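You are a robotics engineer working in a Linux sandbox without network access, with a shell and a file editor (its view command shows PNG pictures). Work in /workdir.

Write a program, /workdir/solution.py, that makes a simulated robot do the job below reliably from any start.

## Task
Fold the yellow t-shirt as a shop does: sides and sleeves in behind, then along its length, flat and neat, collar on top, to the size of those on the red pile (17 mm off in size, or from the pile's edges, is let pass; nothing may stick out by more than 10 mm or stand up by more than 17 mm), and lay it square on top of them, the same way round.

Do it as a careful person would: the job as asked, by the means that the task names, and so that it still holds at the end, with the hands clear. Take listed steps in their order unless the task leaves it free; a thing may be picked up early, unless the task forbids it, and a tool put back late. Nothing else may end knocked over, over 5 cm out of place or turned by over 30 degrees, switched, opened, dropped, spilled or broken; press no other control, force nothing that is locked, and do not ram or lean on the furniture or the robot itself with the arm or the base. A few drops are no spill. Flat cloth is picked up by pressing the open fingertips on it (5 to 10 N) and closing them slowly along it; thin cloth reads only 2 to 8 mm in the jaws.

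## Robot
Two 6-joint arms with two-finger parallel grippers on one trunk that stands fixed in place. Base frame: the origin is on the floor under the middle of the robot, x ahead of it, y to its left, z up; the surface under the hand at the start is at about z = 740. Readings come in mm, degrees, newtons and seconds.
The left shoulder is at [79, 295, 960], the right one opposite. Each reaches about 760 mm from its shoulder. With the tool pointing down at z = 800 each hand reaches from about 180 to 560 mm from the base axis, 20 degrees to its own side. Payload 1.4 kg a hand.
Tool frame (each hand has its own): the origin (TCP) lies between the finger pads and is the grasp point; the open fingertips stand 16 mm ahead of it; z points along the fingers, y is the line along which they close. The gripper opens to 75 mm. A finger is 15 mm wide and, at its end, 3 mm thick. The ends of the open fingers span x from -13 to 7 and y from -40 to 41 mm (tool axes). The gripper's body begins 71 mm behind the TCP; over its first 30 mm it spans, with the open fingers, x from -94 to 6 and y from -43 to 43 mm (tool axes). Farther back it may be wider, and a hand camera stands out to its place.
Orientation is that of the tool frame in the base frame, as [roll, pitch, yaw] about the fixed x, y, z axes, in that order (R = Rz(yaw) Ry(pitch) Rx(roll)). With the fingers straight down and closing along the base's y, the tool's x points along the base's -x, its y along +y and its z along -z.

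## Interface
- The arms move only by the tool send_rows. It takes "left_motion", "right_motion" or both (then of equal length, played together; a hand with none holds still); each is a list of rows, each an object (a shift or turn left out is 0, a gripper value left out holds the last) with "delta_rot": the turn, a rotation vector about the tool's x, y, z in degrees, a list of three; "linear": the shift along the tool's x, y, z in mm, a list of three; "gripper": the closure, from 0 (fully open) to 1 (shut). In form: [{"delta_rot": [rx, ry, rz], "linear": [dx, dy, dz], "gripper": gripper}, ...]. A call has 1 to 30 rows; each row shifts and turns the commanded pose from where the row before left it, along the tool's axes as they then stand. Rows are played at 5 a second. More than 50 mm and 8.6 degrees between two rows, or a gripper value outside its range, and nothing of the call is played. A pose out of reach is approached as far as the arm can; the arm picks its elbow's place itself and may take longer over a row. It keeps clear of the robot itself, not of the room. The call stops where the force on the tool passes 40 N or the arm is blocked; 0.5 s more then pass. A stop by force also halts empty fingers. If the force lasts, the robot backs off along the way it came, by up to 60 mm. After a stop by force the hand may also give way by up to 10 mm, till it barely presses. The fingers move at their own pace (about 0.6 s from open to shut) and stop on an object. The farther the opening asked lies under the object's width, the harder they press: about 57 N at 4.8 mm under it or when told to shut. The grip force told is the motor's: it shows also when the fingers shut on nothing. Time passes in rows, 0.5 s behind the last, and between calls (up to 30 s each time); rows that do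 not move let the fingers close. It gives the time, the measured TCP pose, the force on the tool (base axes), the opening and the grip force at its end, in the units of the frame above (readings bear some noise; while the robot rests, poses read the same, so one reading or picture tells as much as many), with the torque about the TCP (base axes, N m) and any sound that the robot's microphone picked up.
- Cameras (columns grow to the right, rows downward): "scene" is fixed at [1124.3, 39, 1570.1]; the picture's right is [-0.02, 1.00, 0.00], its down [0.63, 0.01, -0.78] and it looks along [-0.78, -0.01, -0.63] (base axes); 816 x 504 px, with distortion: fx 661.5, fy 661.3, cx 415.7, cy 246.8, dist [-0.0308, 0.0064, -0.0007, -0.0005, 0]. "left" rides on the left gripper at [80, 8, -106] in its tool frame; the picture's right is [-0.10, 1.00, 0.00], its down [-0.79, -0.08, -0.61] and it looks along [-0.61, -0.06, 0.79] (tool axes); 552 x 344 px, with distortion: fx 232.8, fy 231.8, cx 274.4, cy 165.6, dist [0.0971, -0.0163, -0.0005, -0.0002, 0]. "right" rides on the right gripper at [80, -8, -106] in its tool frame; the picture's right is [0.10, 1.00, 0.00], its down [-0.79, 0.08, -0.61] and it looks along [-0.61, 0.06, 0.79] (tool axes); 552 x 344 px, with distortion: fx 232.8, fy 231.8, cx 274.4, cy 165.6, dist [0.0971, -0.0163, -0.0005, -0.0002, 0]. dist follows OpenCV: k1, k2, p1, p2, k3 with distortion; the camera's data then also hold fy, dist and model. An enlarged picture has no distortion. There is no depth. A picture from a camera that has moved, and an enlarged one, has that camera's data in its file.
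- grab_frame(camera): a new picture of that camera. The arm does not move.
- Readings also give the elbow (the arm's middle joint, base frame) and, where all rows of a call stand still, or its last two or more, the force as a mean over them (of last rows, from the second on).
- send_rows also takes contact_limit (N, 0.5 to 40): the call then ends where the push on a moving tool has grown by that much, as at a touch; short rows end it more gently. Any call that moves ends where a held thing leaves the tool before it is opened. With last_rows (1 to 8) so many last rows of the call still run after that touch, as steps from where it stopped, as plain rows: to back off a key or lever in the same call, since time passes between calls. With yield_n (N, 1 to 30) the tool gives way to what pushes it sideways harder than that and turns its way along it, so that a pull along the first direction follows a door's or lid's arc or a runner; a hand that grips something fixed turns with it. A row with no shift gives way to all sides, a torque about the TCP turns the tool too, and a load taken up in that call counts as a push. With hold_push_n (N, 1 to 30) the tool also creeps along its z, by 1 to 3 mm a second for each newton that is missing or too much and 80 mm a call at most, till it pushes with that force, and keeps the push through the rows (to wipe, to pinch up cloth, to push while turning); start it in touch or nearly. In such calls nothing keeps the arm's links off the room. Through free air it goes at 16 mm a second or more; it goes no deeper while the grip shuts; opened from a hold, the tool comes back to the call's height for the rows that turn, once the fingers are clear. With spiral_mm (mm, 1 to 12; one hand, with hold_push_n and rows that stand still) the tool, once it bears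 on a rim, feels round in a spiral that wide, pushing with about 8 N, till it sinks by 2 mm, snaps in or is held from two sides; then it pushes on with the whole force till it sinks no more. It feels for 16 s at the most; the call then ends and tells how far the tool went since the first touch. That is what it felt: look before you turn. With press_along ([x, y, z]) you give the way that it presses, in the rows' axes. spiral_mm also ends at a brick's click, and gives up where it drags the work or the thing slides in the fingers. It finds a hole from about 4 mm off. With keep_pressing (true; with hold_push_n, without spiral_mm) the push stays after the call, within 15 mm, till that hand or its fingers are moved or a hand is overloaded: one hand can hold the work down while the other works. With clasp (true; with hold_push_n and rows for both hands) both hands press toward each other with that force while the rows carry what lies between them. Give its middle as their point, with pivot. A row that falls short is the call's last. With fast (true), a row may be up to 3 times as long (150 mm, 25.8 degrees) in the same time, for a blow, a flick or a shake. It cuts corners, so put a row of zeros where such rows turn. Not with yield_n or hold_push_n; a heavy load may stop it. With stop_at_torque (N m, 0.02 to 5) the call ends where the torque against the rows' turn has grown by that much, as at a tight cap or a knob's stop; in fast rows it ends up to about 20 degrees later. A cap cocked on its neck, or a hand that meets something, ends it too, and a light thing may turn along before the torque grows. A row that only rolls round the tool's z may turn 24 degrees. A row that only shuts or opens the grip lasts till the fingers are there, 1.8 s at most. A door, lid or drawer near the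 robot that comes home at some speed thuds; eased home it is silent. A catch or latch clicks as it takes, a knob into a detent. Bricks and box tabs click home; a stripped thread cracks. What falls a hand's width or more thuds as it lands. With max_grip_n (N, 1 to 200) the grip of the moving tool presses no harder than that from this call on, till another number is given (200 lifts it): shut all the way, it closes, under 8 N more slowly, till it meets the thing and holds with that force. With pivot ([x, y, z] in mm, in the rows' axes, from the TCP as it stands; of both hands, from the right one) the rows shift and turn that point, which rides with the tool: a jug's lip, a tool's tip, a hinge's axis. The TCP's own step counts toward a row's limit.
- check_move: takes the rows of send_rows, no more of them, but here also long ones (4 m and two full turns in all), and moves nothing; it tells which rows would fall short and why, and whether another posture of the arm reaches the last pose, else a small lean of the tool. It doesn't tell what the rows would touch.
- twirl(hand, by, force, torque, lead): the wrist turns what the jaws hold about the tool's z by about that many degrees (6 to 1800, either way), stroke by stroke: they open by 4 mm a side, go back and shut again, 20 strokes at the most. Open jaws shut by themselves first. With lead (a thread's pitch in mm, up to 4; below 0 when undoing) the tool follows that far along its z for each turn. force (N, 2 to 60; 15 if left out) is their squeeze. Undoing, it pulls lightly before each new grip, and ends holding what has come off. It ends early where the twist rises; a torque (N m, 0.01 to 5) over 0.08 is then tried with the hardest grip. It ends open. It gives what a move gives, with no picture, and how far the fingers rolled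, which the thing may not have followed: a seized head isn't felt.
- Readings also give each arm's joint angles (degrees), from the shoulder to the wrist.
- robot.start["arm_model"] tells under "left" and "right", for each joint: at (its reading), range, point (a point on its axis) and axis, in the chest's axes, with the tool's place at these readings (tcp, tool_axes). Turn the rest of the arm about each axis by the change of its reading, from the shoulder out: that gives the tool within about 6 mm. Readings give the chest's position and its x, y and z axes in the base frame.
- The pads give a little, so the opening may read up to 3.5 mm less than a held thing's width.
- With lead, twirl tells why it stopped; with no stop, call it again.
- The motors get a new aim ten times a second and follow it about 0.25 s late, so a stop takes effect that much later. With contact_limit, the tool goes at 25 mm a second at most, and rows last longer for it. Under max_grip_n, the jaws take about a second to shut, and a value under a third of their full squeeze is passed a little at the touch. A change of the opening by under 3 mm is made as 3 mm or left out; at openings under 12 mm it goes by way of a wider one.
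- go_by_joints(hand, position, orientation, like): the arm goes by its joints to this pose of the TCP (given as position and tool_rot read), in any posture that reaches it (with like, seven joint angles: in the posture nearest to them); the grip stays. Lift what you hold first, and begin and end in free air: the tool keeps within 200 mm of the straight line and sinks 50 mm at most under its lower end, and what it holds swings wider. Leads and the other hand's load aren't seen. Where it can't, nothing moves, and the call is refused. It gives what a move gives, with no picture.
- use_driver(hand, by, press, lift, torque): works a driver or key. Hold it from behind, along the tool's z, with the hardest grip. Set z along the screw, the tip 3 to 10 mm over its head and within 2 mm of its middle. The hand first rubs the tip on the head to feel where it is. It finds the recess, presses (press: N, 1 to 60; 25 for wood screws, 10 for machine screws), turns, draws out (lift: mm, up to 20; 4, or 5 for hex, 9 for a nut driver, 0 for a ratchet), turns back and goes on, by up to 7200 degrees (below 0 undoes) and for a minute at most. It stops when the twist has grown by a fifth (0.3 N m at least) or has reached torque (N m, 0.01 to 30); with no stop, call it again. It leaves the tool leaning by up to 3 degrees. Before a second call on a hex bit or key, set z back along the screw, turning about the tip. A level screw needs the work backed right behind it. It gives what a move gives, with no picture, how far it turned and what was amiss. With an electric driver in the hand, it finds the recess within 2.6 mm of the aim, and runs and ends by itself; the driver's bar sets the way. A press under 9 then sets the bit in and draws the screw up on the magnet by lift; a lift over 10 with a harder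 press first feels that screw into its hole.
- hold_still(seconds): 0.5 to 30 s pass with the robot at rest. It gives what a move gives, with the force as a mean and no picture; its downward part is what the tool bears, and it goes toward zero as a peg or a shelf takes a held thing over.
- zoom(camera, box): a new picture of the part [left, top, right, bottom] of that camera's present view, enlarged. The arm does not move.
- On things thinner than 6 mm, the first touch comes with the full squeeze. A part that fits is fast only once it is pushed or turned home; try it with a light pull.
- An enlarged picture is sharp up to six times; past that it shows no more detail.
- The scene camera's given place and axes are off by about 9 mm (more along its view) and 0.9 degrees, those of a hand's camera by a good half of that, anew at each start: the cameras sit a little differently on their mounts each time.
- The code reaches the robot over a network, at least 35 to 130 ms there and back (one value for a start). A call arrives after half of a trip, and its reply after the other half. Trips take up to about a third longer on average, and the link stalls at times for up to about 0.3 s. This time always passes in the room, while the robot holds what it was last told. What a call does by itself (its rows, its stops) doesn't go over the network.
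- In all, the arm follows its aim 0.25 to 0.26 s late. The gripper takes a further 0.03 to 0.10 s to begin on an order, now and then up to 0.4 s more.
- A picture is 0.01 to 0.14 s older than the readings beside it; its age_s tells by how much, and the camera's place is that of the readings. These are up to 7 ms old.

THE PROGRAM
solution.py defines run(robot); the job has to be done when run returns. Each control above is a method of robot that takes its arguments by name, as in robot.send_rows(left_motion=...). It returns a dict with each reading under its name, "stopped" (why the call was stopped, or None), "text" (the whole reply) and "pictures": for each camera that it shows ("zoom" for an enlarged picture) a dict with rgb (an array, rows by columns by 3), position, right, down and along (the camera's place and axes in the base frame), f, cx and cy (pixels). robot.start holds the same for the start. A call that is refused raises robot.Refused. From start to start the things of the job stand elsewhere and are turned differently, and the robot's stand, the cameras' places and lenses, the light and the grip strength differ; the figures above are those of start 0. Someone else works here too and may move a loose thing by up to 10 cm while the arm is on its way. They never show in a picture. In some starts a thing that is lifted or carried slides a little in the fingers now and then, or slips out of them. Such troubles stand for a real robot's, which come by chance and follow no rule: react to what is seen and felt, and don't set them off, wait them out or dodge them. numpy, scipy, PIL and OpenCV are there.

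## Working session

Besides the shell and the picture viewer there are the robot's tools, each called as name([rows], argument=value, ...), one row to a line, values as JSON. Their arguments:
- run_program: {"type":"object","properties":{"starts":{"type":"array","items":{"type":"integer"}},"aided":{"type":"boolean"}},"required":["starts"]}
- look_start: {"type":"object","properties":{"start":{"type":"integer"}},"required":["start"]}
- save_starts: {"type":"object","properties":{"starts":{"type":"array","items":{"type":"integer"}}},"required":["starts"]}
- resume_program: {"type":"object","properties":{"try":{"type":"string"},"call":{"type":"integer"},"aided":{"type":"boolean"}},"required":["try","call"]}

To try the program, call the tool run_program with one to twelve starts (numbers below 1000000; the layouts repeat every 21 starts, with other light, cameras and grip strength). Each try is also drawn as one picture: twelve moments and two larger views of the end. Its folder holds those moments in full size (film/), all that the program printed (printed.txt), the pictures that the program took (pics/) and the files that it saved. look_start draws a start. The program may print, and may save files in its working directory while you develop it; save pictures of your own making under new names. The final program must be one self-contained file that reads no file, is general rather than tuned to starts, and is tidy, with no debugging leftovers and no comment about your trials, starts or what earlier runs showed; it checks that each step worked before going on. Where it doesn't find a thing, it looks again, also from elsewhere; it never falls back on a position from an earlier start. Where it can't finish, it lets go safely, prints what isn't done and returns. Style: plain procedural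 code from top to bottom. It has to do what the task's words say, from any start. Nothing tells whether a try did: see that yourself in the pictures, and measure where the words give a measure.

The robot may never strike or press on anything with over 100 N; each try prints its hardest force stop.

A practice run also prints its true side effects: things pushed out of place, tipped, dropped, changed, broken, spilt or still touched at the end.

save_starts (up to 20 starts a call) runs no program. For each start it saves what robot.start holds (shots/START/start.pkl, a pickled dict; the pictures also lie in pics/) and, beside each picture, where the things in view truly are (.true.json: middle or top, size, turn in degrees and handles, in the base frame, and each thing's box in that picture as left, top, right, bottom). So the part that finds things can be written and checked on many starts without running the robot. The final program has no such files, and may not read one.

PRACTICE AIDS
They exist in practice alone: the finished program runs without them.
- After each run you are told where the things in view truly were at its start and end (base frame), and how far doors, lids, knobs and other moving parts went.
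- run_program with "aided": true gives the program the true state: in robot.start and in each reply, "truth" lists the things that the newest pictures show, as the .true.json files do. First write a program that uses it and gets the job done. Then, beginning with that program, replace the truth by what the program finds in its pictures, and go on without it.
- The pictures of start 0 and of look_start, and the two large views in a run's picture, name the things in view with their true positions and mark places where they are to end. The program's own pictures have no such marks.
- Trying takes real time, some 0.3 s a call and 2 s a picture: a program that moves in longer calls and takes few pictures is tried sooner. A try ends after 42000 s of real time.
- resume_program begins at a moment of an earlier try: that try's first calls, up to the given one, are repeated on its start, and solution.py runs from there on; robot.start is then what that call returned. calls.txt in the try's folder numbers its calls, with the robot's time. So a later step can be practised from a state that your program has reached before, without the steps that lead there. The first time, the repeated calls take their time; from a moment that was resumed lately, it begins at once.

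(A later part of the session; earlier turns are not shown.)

```bash
cd /workdir/dev; cat parts/p3_hands.py
```

```text
# ---------------------------------------------------------------- where the hands can work

UNFIT = 100.0                                            # the strain of a posture that can't be taken
EASY = 6.5                                               # the most strain for a move that has to be exact


def off_box(points, low, high):
    """Distance from points to a box, below 0 inside."""
    outside = np.maximum(low - points, points - high)
    return length(np.maximum(outside, 0)) + np.minimum(outside.max(-1), 0)


def off_pile(bot, points):
    return off_box(from_table(bot.pile.pose, points), -bot.pile.size / 2, bot.pile.size / 2)


def off_platform(points):
    return off_box(points, PLATFORM[0, :2], PLATFORM[1, :2])


def lying_room(bot, points):
    """How far points lie inside the part of the table that is free and can be seen."""
    return np.minimum(np.minimum(table_room(bot, points) + 10, off_pile(bot, points) - 10), off_platform(points) + 20)


def pinching_room(bot, hand, points, jaws=None):
    """How far points lie inside the part of the table where a hand can pinch, with its jaws near a bearing if one is given."""
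    way = points - bot.arms[hand].root[:2]
    reach = 662 if jaws is None else 545 + 1.3 * np.minimum(np.abs(wrap(bearing(way) - jaws, 180)) + 25, 90)
    return np.min([reach - length(way), off_platform(points) - 40, table_room(bot, points) - 20, off_pile(bot, points) - 35], 0)


def laying_room(bot, hand, points):
    """How far points lie inside the part of the table where a hand can put cloth down."""
    radius = length(points - bot.arms[hand].root[:2])
    return np.min([720 - radius, off_platform(points) - 40, off_pile(bot, points) - 35], 0)


def lifting_room(bot, hand, tips):
    return np.minimum(765 - length(tips - bot.arms[hand].root), length(tips[..., :2] - bot.arms[hand].root[:2]) - 190)


def pair_room(bot, places):
    """Roughly the room between the arms with their hands at these places, by hand; below 0 where they meet or cross."""
    rooms = []
    for hand in HANDS:
        root = bot.arms[hand].root[:2]
        way, other = places[hand] - root, places[OTHER[hand]] - root
        along = np.clip((other * way).sum(-1) / length(way) ** 2, 0, 1)[..., None]
        behind = SIDE[hand] * wrap(bearing(other) - bearing(way)) > 0
        rooms.append(np.where(behind, -1, 1) * length(other - along * way))
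    return np.where(np.maximum(*rooms) > 0, np.abs(rooms).min(0), -50) - 115


def ease(*rooms):
    """One figure for several margins, each given for a few points: the less, the easier."""
    return sum((np.exp(-np.maximum(room, 0) / 25) + np.maximum(-room, 0) / 4).sum(tuple(range(1, room.ndim))) for room in rooms)


def pinching_cost(bot, hands, poses, grips, jaws):
    """How hard it is for two hands to pinch at once; the grips and the bearing of the jaws are given in the frame of each pose."""
    places = dict(zip(hands, np.moveaxis(placed(poses, grips), 1, 0)))
    return ease(pair_room(bot, places),
                *(pinching_room(bot, hand, places[hand], None if jaws is None else poses[:, 2] + jaws) for hand in hands))


def all_poses(bot):
    """Places on the table near the arms, each with every bearing, that of the pile among them."""
    poses = np.mgrid[0:860:20, -840:841:20, 0:360:7.5].reshape(3, -1).T + [0, 0, bot.pile.pose[2] % 7.5]
    return poses[(table_room(bot, poses[:, :2]) > 0) & (np.max([laying_room(bot, hand, poses[:, :2]) for hand in HANDS], 0) > -20)]


def best_few(poses, cost, count):
    """Indices of the cheapest poses that differ clearly from each other."""
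    chosen = []
    for i in np.argsort(cost)[:100 * count]:
        if (length(poses[chosen, :2] - poses[i, :2]) + 3 * np.abs(wrap(poses[chosen, 2] - poses[i, 2])) > 45).all():
            chosen.append(i)
    return chosen[:count]


# ---------------------------------------------------------------- postures for a move

THINNEST = 0.8                                           # the least opening at which the jaws hold cloth
PINCH_LEANS = np.array([-35.0, -25, -15, 0, 10, 20, 28, 35, 40, 44])
# Ways to hold a hand that carries cloth: its lean away from the shoulder, its lean sideways and its roll.
STANCES = np.array(list(itertools.product(range(-30, 121, 15), range(-60, 61, 20), range(-120, 121, 15))), float)


def crowding(gap):
    return 3 * np.exp(-np.maximum(gap, 0) / 15) + (gap < 7) * (UNFIT - gap / 3)


def strain(bot, hand, q, others=None):
    """How ill postures suit an arm, by the room left to its joints and around its links."""
    arm = bot.arms[hand]
    balls = arm_balls(arm, q)
    gap = room_around(balls, np.where(off_pile(bot, balls[..., :2]) < BALL_RADII, bot.pile.top, bot.table_z))
    if others is not None:
        gap = np.minimum(gap, room_between(balls, others) - 16)
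    room = joint_room(arm, q)
    return 3 * np.exp(-np.maximum(room, 0) / 7) + (room < 2) * (UNFIT - room) + crowding(gap)


def touching_postures(bot, hand, places, jaws, leans, tilt=(0, 0, 0)):
    """Postures with both fingertips on a level at these places, the jaws along these bearings; or tilted from there by a rotation vector."""
    tips = places + 7 * np.abs(np.sin(np.radians(leans)))[..., None] * [0, 0, 1]
    q = joints_for(bot.arms[hand], tips, twist(tilt) @ pointing_down(jaws + 90, leans))
    return q, 0.5 * (leans / 40) ** 2 + 0.3 * (q[..., 5] / 90) ** 2


def stance_tools(arm, tips, stances):
    lean, sideways, roll = np.moveaxis(stances, -1, 0)
    return turn(2, bearing(tips - arm.root)) @ (turn(1, 180 - lean) @ turn(0, sideways) @ turn(2, roll))


def turn_about_vertical(tools, first):
    m = tools @ first.T
    return np.degrees(np.arctan2(m[..., 1, 0] - m[..., 0, 1], m[..., 0, 0] + m[..., 1, 1]))


def plan_hand(bot, hand, tips, jaws, turns, slack, dip, others):
    """Postures that pinch at the first of these places of the tip and go through the rest, and how far they miss what is wanted.

    The jaws should close along the bearing `jaws`, and then turn by `turns`. The two figures in `slack` tell
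    by how many degrees each may be missed. At the pinch the jaws dip toward that bearing by `dip` degrees.
    Near the table the fingers should point down.
    """
    arm = bot.arms[hand]
    heights = tips[:, 2] - tips[[0, -1], 2].max()
    slacks = slack[1] * (1 + np.maximum(heights, 0) / 150)
    miss, leans = (x.ravel() for x in np.meshgrid(np.arange(0, 360, 10.0), PINCH_LEANS))
    q, cost = touching_postures(bot, hand, tips[0], jaws + miss, leans, np.r_[dip * heading(jaws + 90), 0])
    rolls = q[:, 5:] + SIDE[hand] * (turns - wrap(bearing(tips - arm.root) - bearing(tips[0] - arm.root)))
    misses = (wrap(miss, 180) / slack[0]) ** 2
    best = np.argmin(cost + misses + strain(bot, hand, q, None if others is None else others[0])
                     + (np.maximum(np.abs(rolls) - 100, 0) / slacks).max(1) ** 2)
    start, first = q[best], tip_pose(arm, q[best])[1]

    tips, others = tips[1:], None if others is None else others[1:]
    tools = stance_tools(arm, tips[:, None], STANCES)
    q = joints_for(arm, tips[:, None], tools)
    costs = (strain(bot, hand, q, None if others is None else others[:, None])
             + tools[..., 2, 2] * (0.4 + 2.5 * np.exp(-np.maximum(heights[1:, None], 0) / 60))
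             + (wrap(turn_about_vertical(tools, first) - turns[1:, None]) / slacks[1:, None]) ** 2)
    kept = np.argsort(costs, 1)[:, :200]
    total, last, links = np.zeros(1), start[None], []
    for postures, cost, keep in zip(q, costs, kept):
        steps = total + (((postures[keep, None] - last) / 30) ** 2).sum(-1)
        links.append(steps.argmin(1))
        total, last = steps.min(1) + cost[keep], postures[keep]
    chosen = [total.argmin()]
    for link in links[:0:-1]:
        chosen.insert(0, link[chosen[0]])
    stances = STANCES[kept[np.arange(len(tips)), chosen]]
    rough, smooth = (joints_for(arm, tips, stance_tools(arm, tips, s))
                     for s in (stances, ndimage.gaussian_filter1d(stances, 0.8, axis=0, mode="nearest")))
    path = np.vstack([start, np.where(strain(bot, hand, smooth, others)[:, None] < UNFIT - 3, smooth, rough)])
    twisted = wrap(turn_about_vertical(tip_pose(arm, path[-1])[1], first) - turns[-1])
    return path, misses[best] + 0.5 * (twisted / slack[1]) ** 2


def plan_move(bot, tracks, jaws, turns, slack, combs=None, dip=0.0):
    """A move for one or two hands: each pinches at the start of its track, carries along it, opens and combs on.

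    `tracks`, `jaws` and `combs` are given by hand; see plan_hand for the rest.
    """
    tracks = {hand: np.vstack([track, track[-1] + np.outer([0.5, 1], combs[hand] if combs else np.zeros(3))])
              for hand, track in tracks.items()}
    count = len(next(iter(tracks.values())))
    turns = np.r_[turns, [turns[-1]] * 2]
    balls = {hand: None if hand in tracks else arm_balls(bot.arms[hand], np.tile(PARKED, (count, 1))) for hand in HANDS}
    paths, misses = {}, {}
    for hand in list(tracks) * len(tracks):
        paths[hand], misses[hand] = plan_hand(bot, hand, tracks[hand], jaws[hand], turns, slack, dip, balls[OTHER[hand]])
        balls[hand] = arm_balls(bot.arms[hand], paths[hand])
    total = sum(misses[hand] + strain(bot, hand, paths[hand], balls[OTHER[hand]]).max() for hand in paths)
    return SimpleNamespace(paths=paths, strain=total, opening=36.0, force=7.0, thinnest=THINNEST, speeds=220.0,
                           follows=np.zeros((2, 2)), trim=None, neck=None, face_up=None)


def easiest(moves):
    return min(moves, key=lambda move: move.strain)


def plan_draw(bot, starts, ends, level, jaws, swing):
    """The move that pinches the cloth's edge at one or two places on a level and draws it a short way, turning by `swing`."""
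    share, heights = np.array([0, 0, 0.3, 0.7, 1, 1]), np.array([0, 16, 24, 24, 18, 12])
    tracks = [at_height(start + share[:, None] * (end - start), level + heights) for start, end in zip(starts, ends)]
    move = easiest(plan_move(bot, dict(zip(hands, tracks)), dict.fromkeys(hands, jaws), swing * share, (20, 10)) for hands in (HANDS, HANDS[::-1]))
    move.follows, move.speeds = np.eye(2), 120.0
    return move


def shifted(bot, hand, q, shift):
    tip, tool = tip_pose(bot.arms[hand], q)
    return joints_for(bot.arms[hand], tip + shift, tool)


def backed_off(bot, postures, heights):
    """For each hand's posture the postures that raise it by these heights, drawn back along its fingers as far as the arms need."""
    options, costs, balls = {}, {}, {}
    share = np.linspace(0, 1, 5)[:, None, None]
    for hand in HANDS:
        options[hand], costs[hand] = PARKED[None, None], np.zeros(1)
        if hand in postures:
            fingers = tip_pose(bot.arms[hand], postures[hand])[1][:, 2]
            ways = (1 - share) * [0, 0, 1] + share * fingers / min(fingers[2], -0.6)
            options[hand] = shifted(bot, hand, postures[hand], np.array(heights, float)[:, None] * ways)
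            costs[hand] = strain(bot, hand, options[hand]).mean(1) + share.ravel()
        balls[hand] = arm_balls(bot.arms[hand], options[hand])
    total = costs["left"][:, None] + costs["right"] + crowding(room_between(balls["left"][:, None], balls["right"]) - 16).mean(-1)
    best = dict(zip(HANDS, np.unravel_index(total.argmin(), total.shape)))
    return {hand: list(options[hand][best[hand]]) for hand in postures}


# ---------------------------------------------------------------- pinching and carrying

def holding(bot, hand, thinnest=THINNEST):
    return thinnest < bot.reply[hand + "_gripper_width"] < 25


def come_down(bot, paths, heights, opening):
    """Bring the hands above the starts of their paths; a hand with none goes out of the way.

    Gives the postures at these heights through which they go on down, or None if they didn't get there.
    """
    ways = backed_off(bot, {hand: path[0] for hand, path in paths.items()}, (120, *heights))
    for _ in range(2):
        arrived = travel(bot, {hand: ways[hand][0] if hand in ways else PARKED for hand in HANDS}, opening)
        regain_aim(bot)
        if arrived:
            return {hand: way[1:] for hand, way in ways.items()}


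def pinch(bot, move):
    """Press the open fingertips on the cloth and close them slowly. Tells whether all hands hold cloth."""
    ways = come_down(bot, move.paths, (30, 4), move.opening)
    if not ways:
        return False
    for hand, path in move.paths.items():
        ways[hand] += [pushing(bot.arms[hand], path[0], [0, 0, -force]) for force in move.force + np.r_[-4, 0.15 * np.arange(-3, 4)]]
    return (play(bot, ways, [None] * 5 + [*between(move.opening, 13, 3), 0], np.r_[260, [130] * 9])
            and all(holding(bot, hand, move.thinnest) for hand in ways))


def let_go(bot, combs):
    """Open the fingers, comb on through the postures given for each hand, and lift the hands off the cloth."""
    regain_aim(bot)
    paths = {hand: [shifted(bot, hand, joints_aimed(bot, hand), [0, 0, z]) for z in (0.5, 0)] + list(comb) for hand, comb in combs.items()}
    lifts = backed_off(bot, {hand: path[-1] for hand, path in paths.items()}, (25, 75, 140))
    slow = max(len(path) for path in paths.values()) + 1
    play(bot, {hand: paths[hand] + lifts[hand] for hand in paths}, [32], np.r_[[140] * slow, 300, 450])


def onto_marks(bot, marks):
    """The shifts that bring the hands to their marks."""
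    return {hand: np.clip(mark - tip_now(bot, hand), -15, 15) for hand, mark in marks.items()}


def carry_out(bot, move):
    """Pinch, carry and let go. Tells whether the cloth stayed in the fingers all the way.

    Where a hand has pinched a little off its mark, its track ends off by the matrix `move.follows` times as much.
    Before the hands let go, `move.trim(bot, marks)`, if given, tells how they still have to shift.
    """
    dev_move(bot, move)  #DEV
    if not pinch(bot, move):
        dev_note(bot, "missed", move)  #DEV
        let_go(bot, {hand: [] for hand in move.paths})
        return False
    dev_note(bot, "got", move)  #DEV
    paths = {}
    for hand, path in move.paths.items():
        off = (tip_now(bot, hand) - tip_pose(bot.arms[hand], path[0])[0])[:2]
        paths[hand] = shifted(bot, hand, path[1:], at_height(between(off, move.follows @ off, len(path) - 1), 0))
    marks = {hand: tip_pose(bot.arms[hand], path[-3])[0] for hand, path in paths.items()}
    done = (play(bot, {hand: path[:-2] for hand, path in paths.items()}, speed=move.speeds)
            and all(holding(bot, hand) for hand in paths))
    dev_note(bot, "laid" if done else "lost", move)  #DEV
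    if not done and any(holding(bot, hand) for hand in paths):
        regain_aim(bot)
        reached = sum(length(tip_pose(bot.arms[hand], path[:-3])[0] - tip_now(bot, hand)) for hand, path in paths.items()).argmin()
        play(bot, {hand: path[reached + 1:-2] for hand, path in paths.items()})
    for _ in range(2 if done and move.trim else 0):
        shifts = move.trim(bot, marks)
        dev_say("   trim", shifts, {h: tip_now(bot, h) - m for h, m in marks.items()})  #DEV
        trimmed = {hand: shifted(bot, hand, path[-3:], shifts[hand]) for hand, path in paths.items()}
        balls = [arm_balls(bot.arms[hand], trimmed.get(hand, PARKED)) for hand in HANDS]
        if max(length(shift) for shift in shifts.values()) < 6 or room_between(*balls).min() < 12:
            break
        paths = trimmed
        if not play(bot, {hand: path[:1] for hand, path in paths.items()}, speed=110):
            break
    dev_trimmed(bot, move, marks, done)  #DEV
    let_go(bot, {hand: path[-2:] if done else [] for hand, path in paths.items()})
    return done


# ---------------------------------------------------------------- sliding the shirt to where the arms can work

SLIDE_FORCE = 5.0


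def sliding_postures(bot, hand, track, angles):
    """A few ways, each with its strain, to keep the open fingertips on cloth that moves along a track and turns by these angles."""
    leans = np.arange(-35, 51, 2.5)
    jaws = np.arange(0, 360, 15.0)[:, None, None] + angles[:, None]
    q, cost = touching_postures(bot, hand, at_height(track[:, None], bot.table_z + 4), jaws, leans)
    cost = cost + strain(bot, hand, q)
    pick = np.round(ndimage.gaussian_filter1d(cost.argmin(2).astype(float), 0.8, axis=1, mode="nearest")).astype(int)
    q, cost = np.take_along_axis(q, pick[..., None, None], 2)[:, :, 0], np.take_along_axis(cost, pick[..., None], 2)[..., 0]
    cost = cost.max(1) + UNFIT * (np.abs(np.diff(q, axis=1)).max((1, 2)) > 60)
    return [(cost[i], q[i]) for i in np.argsort(cost)[:6]]


def buckling(cloth, area, points, left, right, ways):
    """The risk that cloth buckles when it is slid by pairs of these points, with its own points going these ways.

    Cloth that lies ahead of a fingertip is pushed, and an end that hangs beyond both of them is bent.
    """
    arms = cloth - points[:, None]
    pushed = np.maximum((arms * ways).sum(-1), 0) ** 2
    pushed = np.sqrt(np.where(length(arms)[left] < length(arms)[right], pushed[left], pushed[right]).mean(1))
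    moments = (arms[..., 0] * ways[:, 1] - arms[..., 1] * ways[:, 0]) * 6 * np.ptp(cloth[:, 0]) ** 2 / area
    front, back = (np.abs((moments * (end * arms[..., 0] > 0)).mean(1)) for end in (1, -1))
    bent = np.where(points[left, 0] > points[right, 0], np.maximum(front[left], back[right]), np.maximum(back[left], front[right]))
    return 4 * ((pushed / 60) ** 6 + (bent / 600) ** 2) * min(area / 105000, 1) ** 4


def places_to_press(bot, shirt, poses):
    """Choices of hands and of points in the shirt's frame by which it can be drawn through these poses, each with a cost."""
    cloth = from_table(poses[0], shirt.points[::223])
    if np.ptp(cloth, axis=0).max() < 300:
        middle = to_table(poses[-1], cloth.mean(0))
        return [((hand,), from_table(poses[-1], [middle + offset * unit(bot.arms[hand].root[:2] - middle)]), offset / 20)
                for offset in (0, 40) for hand in HANDS]
    points = np.mgrid[-450:450:22, -264:265:22].reshape(2, -1).T.astype(float)
    points = points[map_value(shirt.distance, to_table(poses[0], points)) < -46]
    tracks = np.moveaxis(placed(poses, points), 1, 0)
    left, right = (x.ravel() for x in np.indices((len(points),) * 2))
    cost = (180 / (length(points[left] - points[right]) + 1)) ** 4
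    cost += 3 * (ease(pinching_room(bot, "left", tracks) - 15)[left] + ease(pinching_room(bot, "right", tracks) - 15)[right]
                 + ease(pair_room(bot, {"left": tracks[left], "right": tracks[right]}) - 15)) / len(poses)
    left, right, cost = (x[np.argsort(cost)[:1200]] for x in (left, right, cost))
    way = length(to_table(poses[-1], cloth) - to_table(poses[0], cloth)).mean()
    for before, after in (poses[:2], poses[-2:]):
        ways = unit(from_table(before, to_table(after, cloth)) - cloth)
        cost += buckling(cloth, len(shirt.points) * CELL ** 2, points, left, right, ways) * min(way / 120, 1) / 2
    return [(HANDS, points[[left[i], right[i]]], cost[i]) for i in np.argsort(cost)[[0, 3, 9, 20]]]


def sketch_slide(bot, shirt, pose, goal, share):
    """The poses through which the shirt slides this share of the way to a goal, its middle going straight, and the places to press.

    It turns the way round that costs less; the cost comes first.
    """
    middle = from_table(pose, shirt.points.mean(0))
    first, swing = moved(pose, *middle), wrap(goal[2] - pose[2])
    sketches = [(np.inf, None, [])]
    for swing in [swing, swing - 360 * np.sign(swing)][:1 + (abs(swing) > 140)]:
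        step = share * np.r_[to_table(goal, middle) - first[:2], swing]
        poses = moved(np.linspace(first, first + step, int(max(length(step[:2]) / 35, abs(step[2]) / 9, 2)) + 2), *-middle)
        rooms = lying_room(bot, placed(poses, from_table(pose, shirt.outline[::8]))).min(1)
        if rooms.min() > min(rooms[0], rooms[-1], 0) - 8:
            choices = places_to_press(bot, shirt, poses)
            sketches.append((choices[0][2], poses, choices))
    return min(sketches, key=lambda sketch: sketch[0])


def plan_slide(bot, poses, choices):
    """The move that presses on the shirt by the best of these choices and slides it through these poses."""
    best = SimpleNamespace(cost=np.inf)
    for hands, points, extra in choices:
        tracks = np.moveaxis(placed(poses, points), 1, 0)
        for choice in itertools.product(*(sliding_postures(bot, hand, track, poses[:, 2]) for hand, track in zip(hands, tracks))):
            paths = {hand: q for hand, (_, q) in zip(hands, choice)}
            gap = room_between(*(arm_balls(bot.arms[hand], paths.get(hand, PARKED)) for hand in HANDS)).min()
            total = sum(cost for cost, _ in choice) + crowding(gap - 16)
            if total < 7 and total / 2 + extra < best.cost:
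                best = SimpleNamespace(strain=total, cost=total / 2 + extra, paths=paths, goal=poses[-1])
        if best.cost < extra + 1.3:
            break
    return best


def slide(bot, move):
    dev_move(bot, move)  #DEV
    ways = come_down(bot, move.paths, (40, 12), FULL_OPENING)
    if not ways:
        return
    for hand, q in move.paths.items():
        ahead = unit(np.gradient(tip_pose(bot.arms[hand], q)[0] * [1, 1, 0], axis=0))
        ahead[0] = 0
        ways[hand] += [q[0], *pushing(bot.arms[hand], q, SLIDE_FORCE * (0.4 * ahead[:, None] - [0, 0, 1]))]
    play(bot, ways, speed=np.r_[260, 130, 130, 130, [200] * (len(q) - 1)])
    dev_note(bot, "slid", move)  #DEV
    regain_aim(bot)
    play(bot, backed_off(bot, {hand: joints_now(bot, hand) for hand in ways}, (1, 30, 110)), speed=np.array([200, 200, 400]))


def make_way(bot, shirt, pose, cost_at, plan_at, present):
    """Slide the shirt toward a pose at which the next move is easy, and give the pose that it should then have.

    `cost_at` tells roughly how hard that move is at many poses, and `plan_at` plans it at one; `present` is its strain as things are.
    """
    middle = from_table(pose, shirt.points.mean(0))
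    rim = cv2.approxPolyDP(cv2.convexHull(from_table(pose, shirt.outline).astype(np.float32)), 10, True)[:, 0]
    rim = np.vstack([rim, (rim + np.roll(rim, 1, 0)) / 2])
    middles = all_poses(bot)
    goals = moved(middles, *-middle)
    rooms = lying_room(bot, placed(goals, rim)).min(1)
    middles, goals, rooms = (x[rooms > -15] for x in (middles, goals, rooms))
    cost = (cost_at(goals) + ease(rooms) + length(middles[:, :2] - shirt.points.mean(0)) / 250
            + np.abs(wrap(goals[:, 2] - pose[2])) / 60
            + ease(np.max([715 - length(middles[:, :2] - bot.arms[hand].root[:2]) for hand in HANDS], 0)))
    chosen = best_few(middles, cost, 30)
    goals, cost = goals[chosen], cost[chosen]
    chosen = np.argsort(cost + np.minimum([sketch_slide(bot, shirt, pose, goal, 1)[0] for goal in goals], 12))[:7]
    strains = np.array([plan_at(goal).strain for goal in goals[chosen]])
    fit = (strains < max(EASY - 2, strains.min() + 1)) & (strains < max(EASY - 2, present - 4))
    goals, cost = goals[chosen][fit], (cost[chosen] + strains / 4)[fit]
    for share in (1, 0.7, 0.45, 0.25):
        moves = [plan_slide(bot, *sketch_slide(bot, shirt, pose, goal, share)[1:]) for goal in goals]
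        totals = cost + [move.cost for move in moves]
        if np.isfinite(totals).any():
            dev_say("make way", pose, "->", goals[totals.argmin()], "share", share, "totals", totals)  #DEV
            slide(bot, moves[totals.argmin()])
            return moves[totals.argmin()].goal
    return None
```

```bash
cd /workdir/dev; cat parts/p4_spread.py
```

```text
# ---------------------------------------------------------------- spreading the shirt

LONGEST_HANG = 520.0
TUG_GRIPS = mirrored([-10, 80])                          # on the shoulders, beside the collar


def way_up(first, top, level, hang, count=6):
    """Places through which a hand lifts cloth till it hangs free above `top`, and the share of the way."""
    share = np.linspace(0, 1, count + 1)
    heights = first[2] + 30 + (level + hang + 15 - first[2] - 30) * (1 - (1 - share) ** 1.3)
    return np.vstack([first, at_height(first[:2] + (top - first[:2]) * share[:, None] ** 1.3, heights)]), np.r_[0, share]


def way_down(lay, level, hang, run):
    """Places through which a hand lays hanging cloth out behind it; it draws the cloth at first and ends steeply."""
    share = np.array([0.87, 0.72, 0.56, 0.4, 0.26, 0.13, 0.05, 0])
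    return at_height(lay[:2] - run * share[:, None] ** 1.35 * heading(lay[2]), level + 15 + hang * share)


def plan_draw_out(bot, grip, jaws, level):
    """The move that lifts the shirt at one grip and lays it out in a line, so that its lowest point trails."""
    lays = all_poses(bot)
    lying = [[-x, y] for x in (120, 300, 470) for y in (-90, 90)]
    lays = lays[lying_room(bot, placed(lays, lying)).min(1) > -60]
    tops = moved(lays, -LONGEST_HANG)[:, :2]
    common = ease(lying_room(bot, placed(lays, lying)), off_platform(tops) - 30) + length(tops - grip) / 1500
    for ends in ([[0, 0], [-410, 40]], [[0, 0], [-480, -40]]):
        common += np.min([pinching_cost(bot, hands, lays, ends, None) for hands in (HANDS, HANDS[::-1])], 0) / 2
    options = []
    for hand in HANDS:
        cost = common + ease(laying_room(bot, hand, lays[:, :2]), pinching_room(bot, hand, grip[None]),
                             lifting_room(bot, hand, at_height(tops, bot.table_z + LONGEST_HANG + 15)))
        options += [(cost[i], hand, lays[i], tops[i]) for i in best_few(lays, cost, 3)]
    for _, hand, lay, top in sorted(options, key=lambda option: option[0]):
        track = np.vstack([way_up(at_height(grip, level), top, bot.table_z, LONGEST_HANG)[0],
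                           way_down(lay, bot.table_z, LONGEST_HANG, LONGEST_HANG)])
        move = plan_move(bot, {hand: track}, {hand: jaws}, np.zeros(len(track)), (50, 1000))
        if move.strain < UNFIT - 3:
            move.kind, move.lay, move.lying = "line", lay, to_table(lay, lying + [[20, 0], [-LONGEST_HANG, 0]])
            move.speeds = np.r_[150, [480] * 6, [400] * 5, [260] * 3]
            return move


def swing_to(hands, apart, lays, side):
    """How far the line between two hands turns, without their crossing, from the bearing `apart` to its place in each lay."""
    ahead = 90 * SIDE[hands[0]]
    return wrap(lays[..., 2] + 90 * side - ahead) - wrap(apart - ahead)


def laying_cost(bot, hands, lays, side, cloth):
    """How hard it is for two hands to lay hanging cloth out, the first hand ending on this side (1 left) of each lay."""
    ends, tops = (dict(zip(hands, np.moveaxis(placed(lays, mirrored([x, side * cloth.span / 2])), 1, 0))) for x in (0, -cloth.run))
    cost = ease(pair_room(bot, ends), pair_room(bot, tops))
    for hand in hands:
        cost += ease(710 - length(ends[hand] - bot.arms[hand].root[:2]), off_platform(ends[hand]) - 40, off_platform(tops[hand]) - 15,
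                     lifting_room(bot, hand, at_height(tops[hand], bot.table_z + cloth.hang + 15)) + 10)
    return cost


def plan_lay(bot, hands, grips, jaws, lay, side, cloth):
    """The move that lifts cloth at two grips and lays it out."""
    apart = grips[0] - grips[1]
    swing = swing_to(hands, bearing(apart), lay, side)
    up, share = way_up(at_height(grips.mean(0), bot.table_z), moved(lay, -cloth.run)[:2], bot.table_z, cloth.hang)
    middles = np.vstack([up, way_down(lay, bot.table_z, cloth.hang, cloth.run)])
    share = np.r_[share, np.ones(len(middles) - len(share))]
    spans = length(apart) + (cloth.span - length(apart)) * share
    halves = at_height(heading(bearing(apart) + swing * share) * spans[:, None] / 2, 0)
    move = plan_move(bot, dict(zip(hands, (middles + halves, middles - halves))), dict(zip(hands, jaws)), swing * share,
                     cloth.slack, dict.fromkeys(hands, np.r_[cloth.comb * heading(lay[2]), 0]))
    move.lay, move.speeds = lay, np.r_[150, [min(cloth.hang + 60, 380)] * (len(middles) - 5), [200] * 3]
    return move


def plan_spread(bot, kind, grips, jaws, cloth, lying, wanted):
    """The best move that lifts the shirt at two grips, stretches it and lays it out behind the hands; None if there is none.

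    `lying` are points of the cloth in the frame of a lay in which the first grip ends on the left.
    `wanted(lays, side)` gives the further cost of each lay in which the first grip ends on that side.
    """
    options = []
    for side in (1, -1):
        lays = all_poses(bot)
        rooms = lying_room(bot, placed(lays, np.vstack([lying * [1, side], mirrored([-cloth.run, 120])])))
        lays, rooms = lays[rooms.min(1) > -50], rooms[rooms.min(1) > -50]
        common = ease(rooms) + wanted(lays, side)
        for hands in (HANDS, HANDS[::-1]):
            cost = (common + laying_cost(bot, hands, lays, side, cloth) + pinching_cost(bot, hands, np.zeros((1, 3)), grips, None)
                    + 0.5 * (swing_to(hands, bearing(grips[0] - grips[1]), lays, side) / 120) ** 2)
            options += [(cost[i], hands, side, lays[i]) for i in best_few(lays, cost, 4)]
    best = None
    for cost, hands, side, lay in sorted(options, key=lambda option: option[0])[:8]:
        if best and best.cost < cost + 1.5:
            break
        move = plan_lay(bot, hands, grips, jaws, lay, side, cloth)
        move.kind, move.side, move.cost, move.lying = kind, side, cost + move.strain / 3, to_table(lay, lying * [1, side])
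        if move.strain < UNFIT - 3 and (best is None or move.cost < best.cost):
            best = move
    return best


def regrip_cost(bot, poses, grips, jaws=None):
    return np.min([pinching_cost(bot, hands, poses, grips, jaws) for hands in (HANDS, HANDS[::-1])], 0)


def plan_by_ends(bot, shirt, kind, ends, regrips):
    """Spread the shirt by two tips that lie far apart; it should then be easy to pinch at each pair of `regrips`."""
    grips, jaws = zip(*(grip_at_tip(shirt, end) for end in ends))
    cloth = SimpleNamespace(span=max(length(grips[0] - grips[1]) + 30, 450), hang=320, run=335, slack=(50, 70), comb=0)
    lying = np.vstack([mirrored(point) for point in ((10, 250), (-160, 200), (-310, 140))])

    def wanted(lays, side):
        return np.mean([np.minimum(regrip_cost(bot, lays, pair), 20) for pair in regrips], 0)

    return plan_spread(bot, kind, np.array(grips), jaws, cloth, lying, wanted)


def plan_from_line(bot, shirt, lay):
    """Spread a shirt that was laid in a line by its two ends; if one is a cuff, the shoulders come to trail."""
    along = from_table(lay, shirt.outline)[:, 0]
    ends = [tip_near(shirt, shirt.outline[i], 25) for i in (along.argmax(), along.argmin())]
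    regrips = [np.multiply(pair, [1, side]) for pair in ([[-175, 165], [-280, -90]], [[-15, 205], [-230, 40]]) for side in (1, -1)]
    return np.ptp(along) > 360 and plan_by_ends(bot, shirt, "ends", ends, regrips)


def plan_from_ends(bot, shirt, lay):
    """Spread a shirt that was laid by two ends anew, by the tip that trailed and by one of them.

    A notch between that tip and the nearer end is an armpit, so that the tip and the farther end are cuffs. Else it is the hem.
    """
    (x, y), blunt = from_table(lay, shirt.outline).T, 100 * cloth_around(shirt, 40)
    tips = [np.argmax(y + 0.3 * x - blunt), np.argmin(x + 1.5 * blunt), np.argmax(0.3 * x - y - blunt)]
    edges = [np.roll(shirt.outline, -first, 0)[:(last - first) % len(x) + 1] for first, last in zip(tips, tips[1:])]
    short, long = sorted(edges, key=lambda edge: length(edge[-1] - edge[0]))
    if from_table(np.r_[short[0], bearing(short[-1] - short[0])], short)[:, 1].mean() > 6:
        return plan_by_ends(bot, shirt, "cuffs", long[[0, -1]], [mirrored([-290, 130])])
    hem = hem_between(*short[[0, -1]])
    return hem is not None and plan_by_hem(bot, shirt, hem, None)


def shoulder_grips(shirt, pose, farthest):
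    """Two places just inside the shoulders, as far from the collar as both run on unfolded, and that distance."""
    steps, facing = np.arange(7, farthest // 4 + 3), outward(shirt.outline, 4)
    runs = [(length(shirt.outline - to_table(pose, [0, side * 53])).argmin() + side * steps) % len(facing) for side in (1, -1)]
    unfolded = np.all([np.abs(side * wrap(facing[run] - pose[2]) - 33) < 32 for side, run in zip((1, -1), runs)], 0)
    last = max(np.cumprod(unfolded).sum() - 3, 0)
    return np.array([shirt.outline[run[last]] - 14 * heading(facing[run[last]]) for run in runs]), 4.0 * steps[last]


def plan_by_shoulders(bot, shirt, pose, face_up):
    """Lay the shirt out flat by its shoulders, if possible face down and where it is easily folded."""
    grips, distance = shoulder_grips(shirt, pose, 80 if face_up else 124)
    x, y = -13 - 0.42 * distance, 47 + 0.9 * distance
    dev_say("shoulders at", x, y, from_table(pose, grips))  #DEV
    cloth = SimpleNamespace(span=max(2 * y, length(grips[0] - grips[1])) + 8, hang=SHIRT_LENGTH + x, run=SHIRT_LENGTH + x + 45,
                            slack=(35, 30), comb=25)

    def wanted(lays, side):
        if face_up != (side < 0):
            return 20 + regrip_cost(bot, lays, mirrored([0, 125]), 0)
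        if face_up:
            return regrip_cost(bot, lays, mirrored(HEM_CORNER - [x - 13, 30])) + 0.3 * np.minimum(folding_cost(bot, moved(lays, -x)), 20)
        return folding_cost(bot, moved(lays, -x)) + 0.3 * np.minimum(regrip_cost(bot, lays, TUG_GRIPS - [x - 10, 0]), 10)

    move = plan_spread(bot, "shoulders", grips, [pose[2]] * 2, cloth, LYING_RIM - [x, 0], wanted)
    if move:
        move.neck, move.face_up = moved(move.lay, -x)[:2], face_up != (move.side < 0)
    return move


def plan_by_hem(bot, shirt, pose, face_up):
    """Lay the shirt out by the corners of its hem: face down if its face is known, else with the shoulders in reach."""
    grips = grips_near(shirt, pose, mirrored(HEM_CORNER), 13)
    apart = length(grips[0] - grips[1])
    cloth = SimpleNamespace(span=np.clip(290, apart + 10, apart + 70), hang=415, run=450, slack=(45, 45), comb=25)
    lying = np.vstack([mirrored(point) for point in ((15, 155), (-130, 160), (-270, 220), (-350, 170), (-420, 60))])

    def wanted(lays, side):
        cost = regrip_cost(bot, lays, mirrored([-370, 125]), 0)
        return np.minimum(cost + 8, 0.7 * folding_cost(bot, moved(lays, -417, 0, 180))) if face_up == (side > 0) else cost + (8 if face_up is None else 20)

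    move = plan_spread(bot, "hem", to_table(pose, grips), [pose[2]] * 2, cloth, lying, wanted)
    if move:
        move.neck, move.face_up = moved(move.lay, -415)[:2], None if face_up is None else face_up != (move.side > 0)
    return move


def plan_tug(bot, shirt, yoke):
    """The short pull beside the collar that draws a ridge out of the yoke of a shirt whose body lies flat; else None."""
    pose = flat_pose(bot, shirt, yoke, HEM_RIM, 0)
    if pose is None or off_box(from_table(pose, yoke[:2]), np.array([-70, -40]), np.array([-7, 40])) > 0:
        return None
    grips = grips_near(shirt, yoke, TUG_GRIPS, 11)
    ends = to_table(pose, grips + [8, from_table(pose, yoke[:2])[1] / 2])
    move = plan_draw(bot, to_table(yoke, grips), ends, bot.table_z - 3, yoke[2], 0)
    move.kind, move.opening, move.lying, move.neck, move.face_up = "tug", 30.0, to_table(pose, LYING_RIM), pose[:2], False
    dev_say("tug? strain %.1f" % move.strain, from_table(pose, yoke[:2]))  #DEV
    return move if move.strain < 4 * EASY else None


def plan_line(bot, shirt, last):
    """The move that draws the shirt out by a cuff, or else by the sharpest tip that a hand can reach."""
    out_of_reach = np.maximum(25 - np.max([pinching_room(bot, hand, shirt.outline) for hand in HANDS], 0), 0)
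    cost = cloth_around(shirt, 40) + out_of_reach / 100
    if last and last.kind == "line":
        cost += 0.001 * from_table(last.lay, shirt.outline)[:, 0]
    else:
        cuff = to_table(match_rim(shirt, CUFF_RIM)[0], HALF_SHIRT[5:7])
        cost += 0.004 * length(shirt.outline[:, None] - cuff).min(1)
    return plan_draw_out(bot, *grip_at_tip(shirt, shirt.outline[cost.argmin()]), bot.table_z)


def plan_off_pile(bot, shirt):
    """The move that takes the shirt off the pile, if most of it lies there; else None."""
    if np.mean(off_pile(bot, shirt.points) < 0) < 0.6:
        return None
    rim = np.maximum(off_pile(bot, shirt.points), map_value(shirt.distance, shirt.points))
    distance = np.min([length(shirt.points - bot.arms[hand].root[:2]) for hand in HANDS], 0)
    cost = 5 * np.maximum(rim + 35, 0) + 3 * np.maximum(distance - 630, 0) + length(from_table(bot.pile.pose, shirt.points) - [100, 90])
    return plan_draw_out(bot, shirt.points[cost.argmin()], bot.pile.pose[2], bot.pile.top)


def flat_pose(bot, shirt, pose, part, leeway):
    """The pose of a shirt near the given one if this part of its body and shoulders lies flat, as far as it is on the table; else None."""
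    part = part & ((table_room(bot, to_table(pose, SHIRT_RIM)) > 5) | HEM_RIM)
    pose, _ = match_rim(shirt, BODY_RIM & part, pose[2] + np.arange(-36, 37, 3.0))
    gaps = rim_gaps(shirt, pose)[0]
    dev_say("flat?", pose, "gaps body %.0f yoke %.0f" % (gaps[part & BODY_RIM].max(), gaps[part & (RIM_X > -30)].max(initial=-99)))  #DEV
    return pose if gaps[part & (BODY_RIM | (RIM_X > -30))].max() < 15 + leeway else None


def sleeve_tip(shirt, pose, side):
    """The middle of the outermost part of a sleeve, in the shirt's frame."""
    x, y = from_table(pose, shirt.points).T * [[1], [side]]
    reach = np.max(y, where=x > -270, initial=0)
    return np.array([np.mean(x[(x > -270) & (y > reach - 35)]), side * reach])


def ready_pose(bot, shirt, yoke, leeway):
    """The pose of a shirt, with its neck at `yoke`, that lies flat enough to be folded; else None."""
    pose = flat_pose(bot, shirt, yoke, True, leeway)
    if pose is None or length(pose[:2] - yoke[:2]) > 22 + leeway:
        return None
    dev_say("sleeves", [sleeve_tip(shirt, pose, side) for side in (1, -1)], "neck", from_table(pose, yoke[:2]))  #DEV
    return pose if min(side * sleeve_tip(shirt, pose, side)[1] for side in (1, -1)) > 172 - 2 * leeway else None


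def plan_next_lay(bot, shirt, yoke, hem, face_up, moves):
    """The better of the lays by the shoulders and by the hem, after these kinds of moves; None if neither can be done."""
    lays = [yoke is not None and moves.count("shoulders") < 3 and plan_by_shoulders(bot, shirt, yoke, face_up),
            hem is not None and moves.count("hem") < 3 and plan_by_hem(bot, shirt, hem, face_up)]
    return min(filter(None, lays), default=None,
               key=lambda lay: lay.cost + 3 * (lay.kind == "hem") + 8 * (moves[-1:] == [lay.kind] and not face_up))


def spread(bot):
    """Work on the shirt till it lies flat and face down; gives it and its pose."""
    shirt, last, moves = find_shirt(bot, None, 8), None, []
    while bot.reply["time_s"] < PATIENCE:
        move, kind = plan_off_pile(bot, shirt), last and last.kind
        if not move and len(shirt.points) * CELL ** 2 > 65000:
            yoke, hem, face_up = find_yoke(shirt, last and last.neck), find_hem(shirt), last and last.face_up
            if yoke is None and hem is not None and table_room(bot, hem[:2]) < 10 and has_chest(shirt, hem):
                yoke = hem
            if yoke is not None:
                face_up = shows_front(bot, shirt, yoke, bot.table_z + 3)
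            if yoke is not None and not face_up:
                move = moves.count("tug") < 3 and moves[-2:] != ["tug"] * 2 and plan_tug(bot, shirt, yoke)
                pose = None if move else ready_pose(bot, shirt, yoke, 1.5 * max(len(moves) - 4, 0))
                if pose is not None:
                    return shirt, pose
            if hem is None and kind in ("shoulders", "cuffs"):
                hem = trailing_hem(shirt, last.lay)
            move = move or plan_next_lay(bot, shirt, yoke, hem, face_up, moves)
        if not move and kind in ("line", "ends"):
            move = (plan_from_line if kind == "line" else plan_from_ends)(bot, shirt, last.lay)
        move = move or plan_line(bot, shirt, last)
        if not move:
            raise GiveUp("the shirt is not spread out: no hand can lift it")
        last = move if carry_out(bot, move) else None
        moves = [] if move.kind == "line" else moves + [move.kind]
        shirt = find_shirt(bot, move.lying if last else np.vstack([move.lying, shirt.outline[::20]]))
    raise GiveUp("the shirt is not spread out")
```

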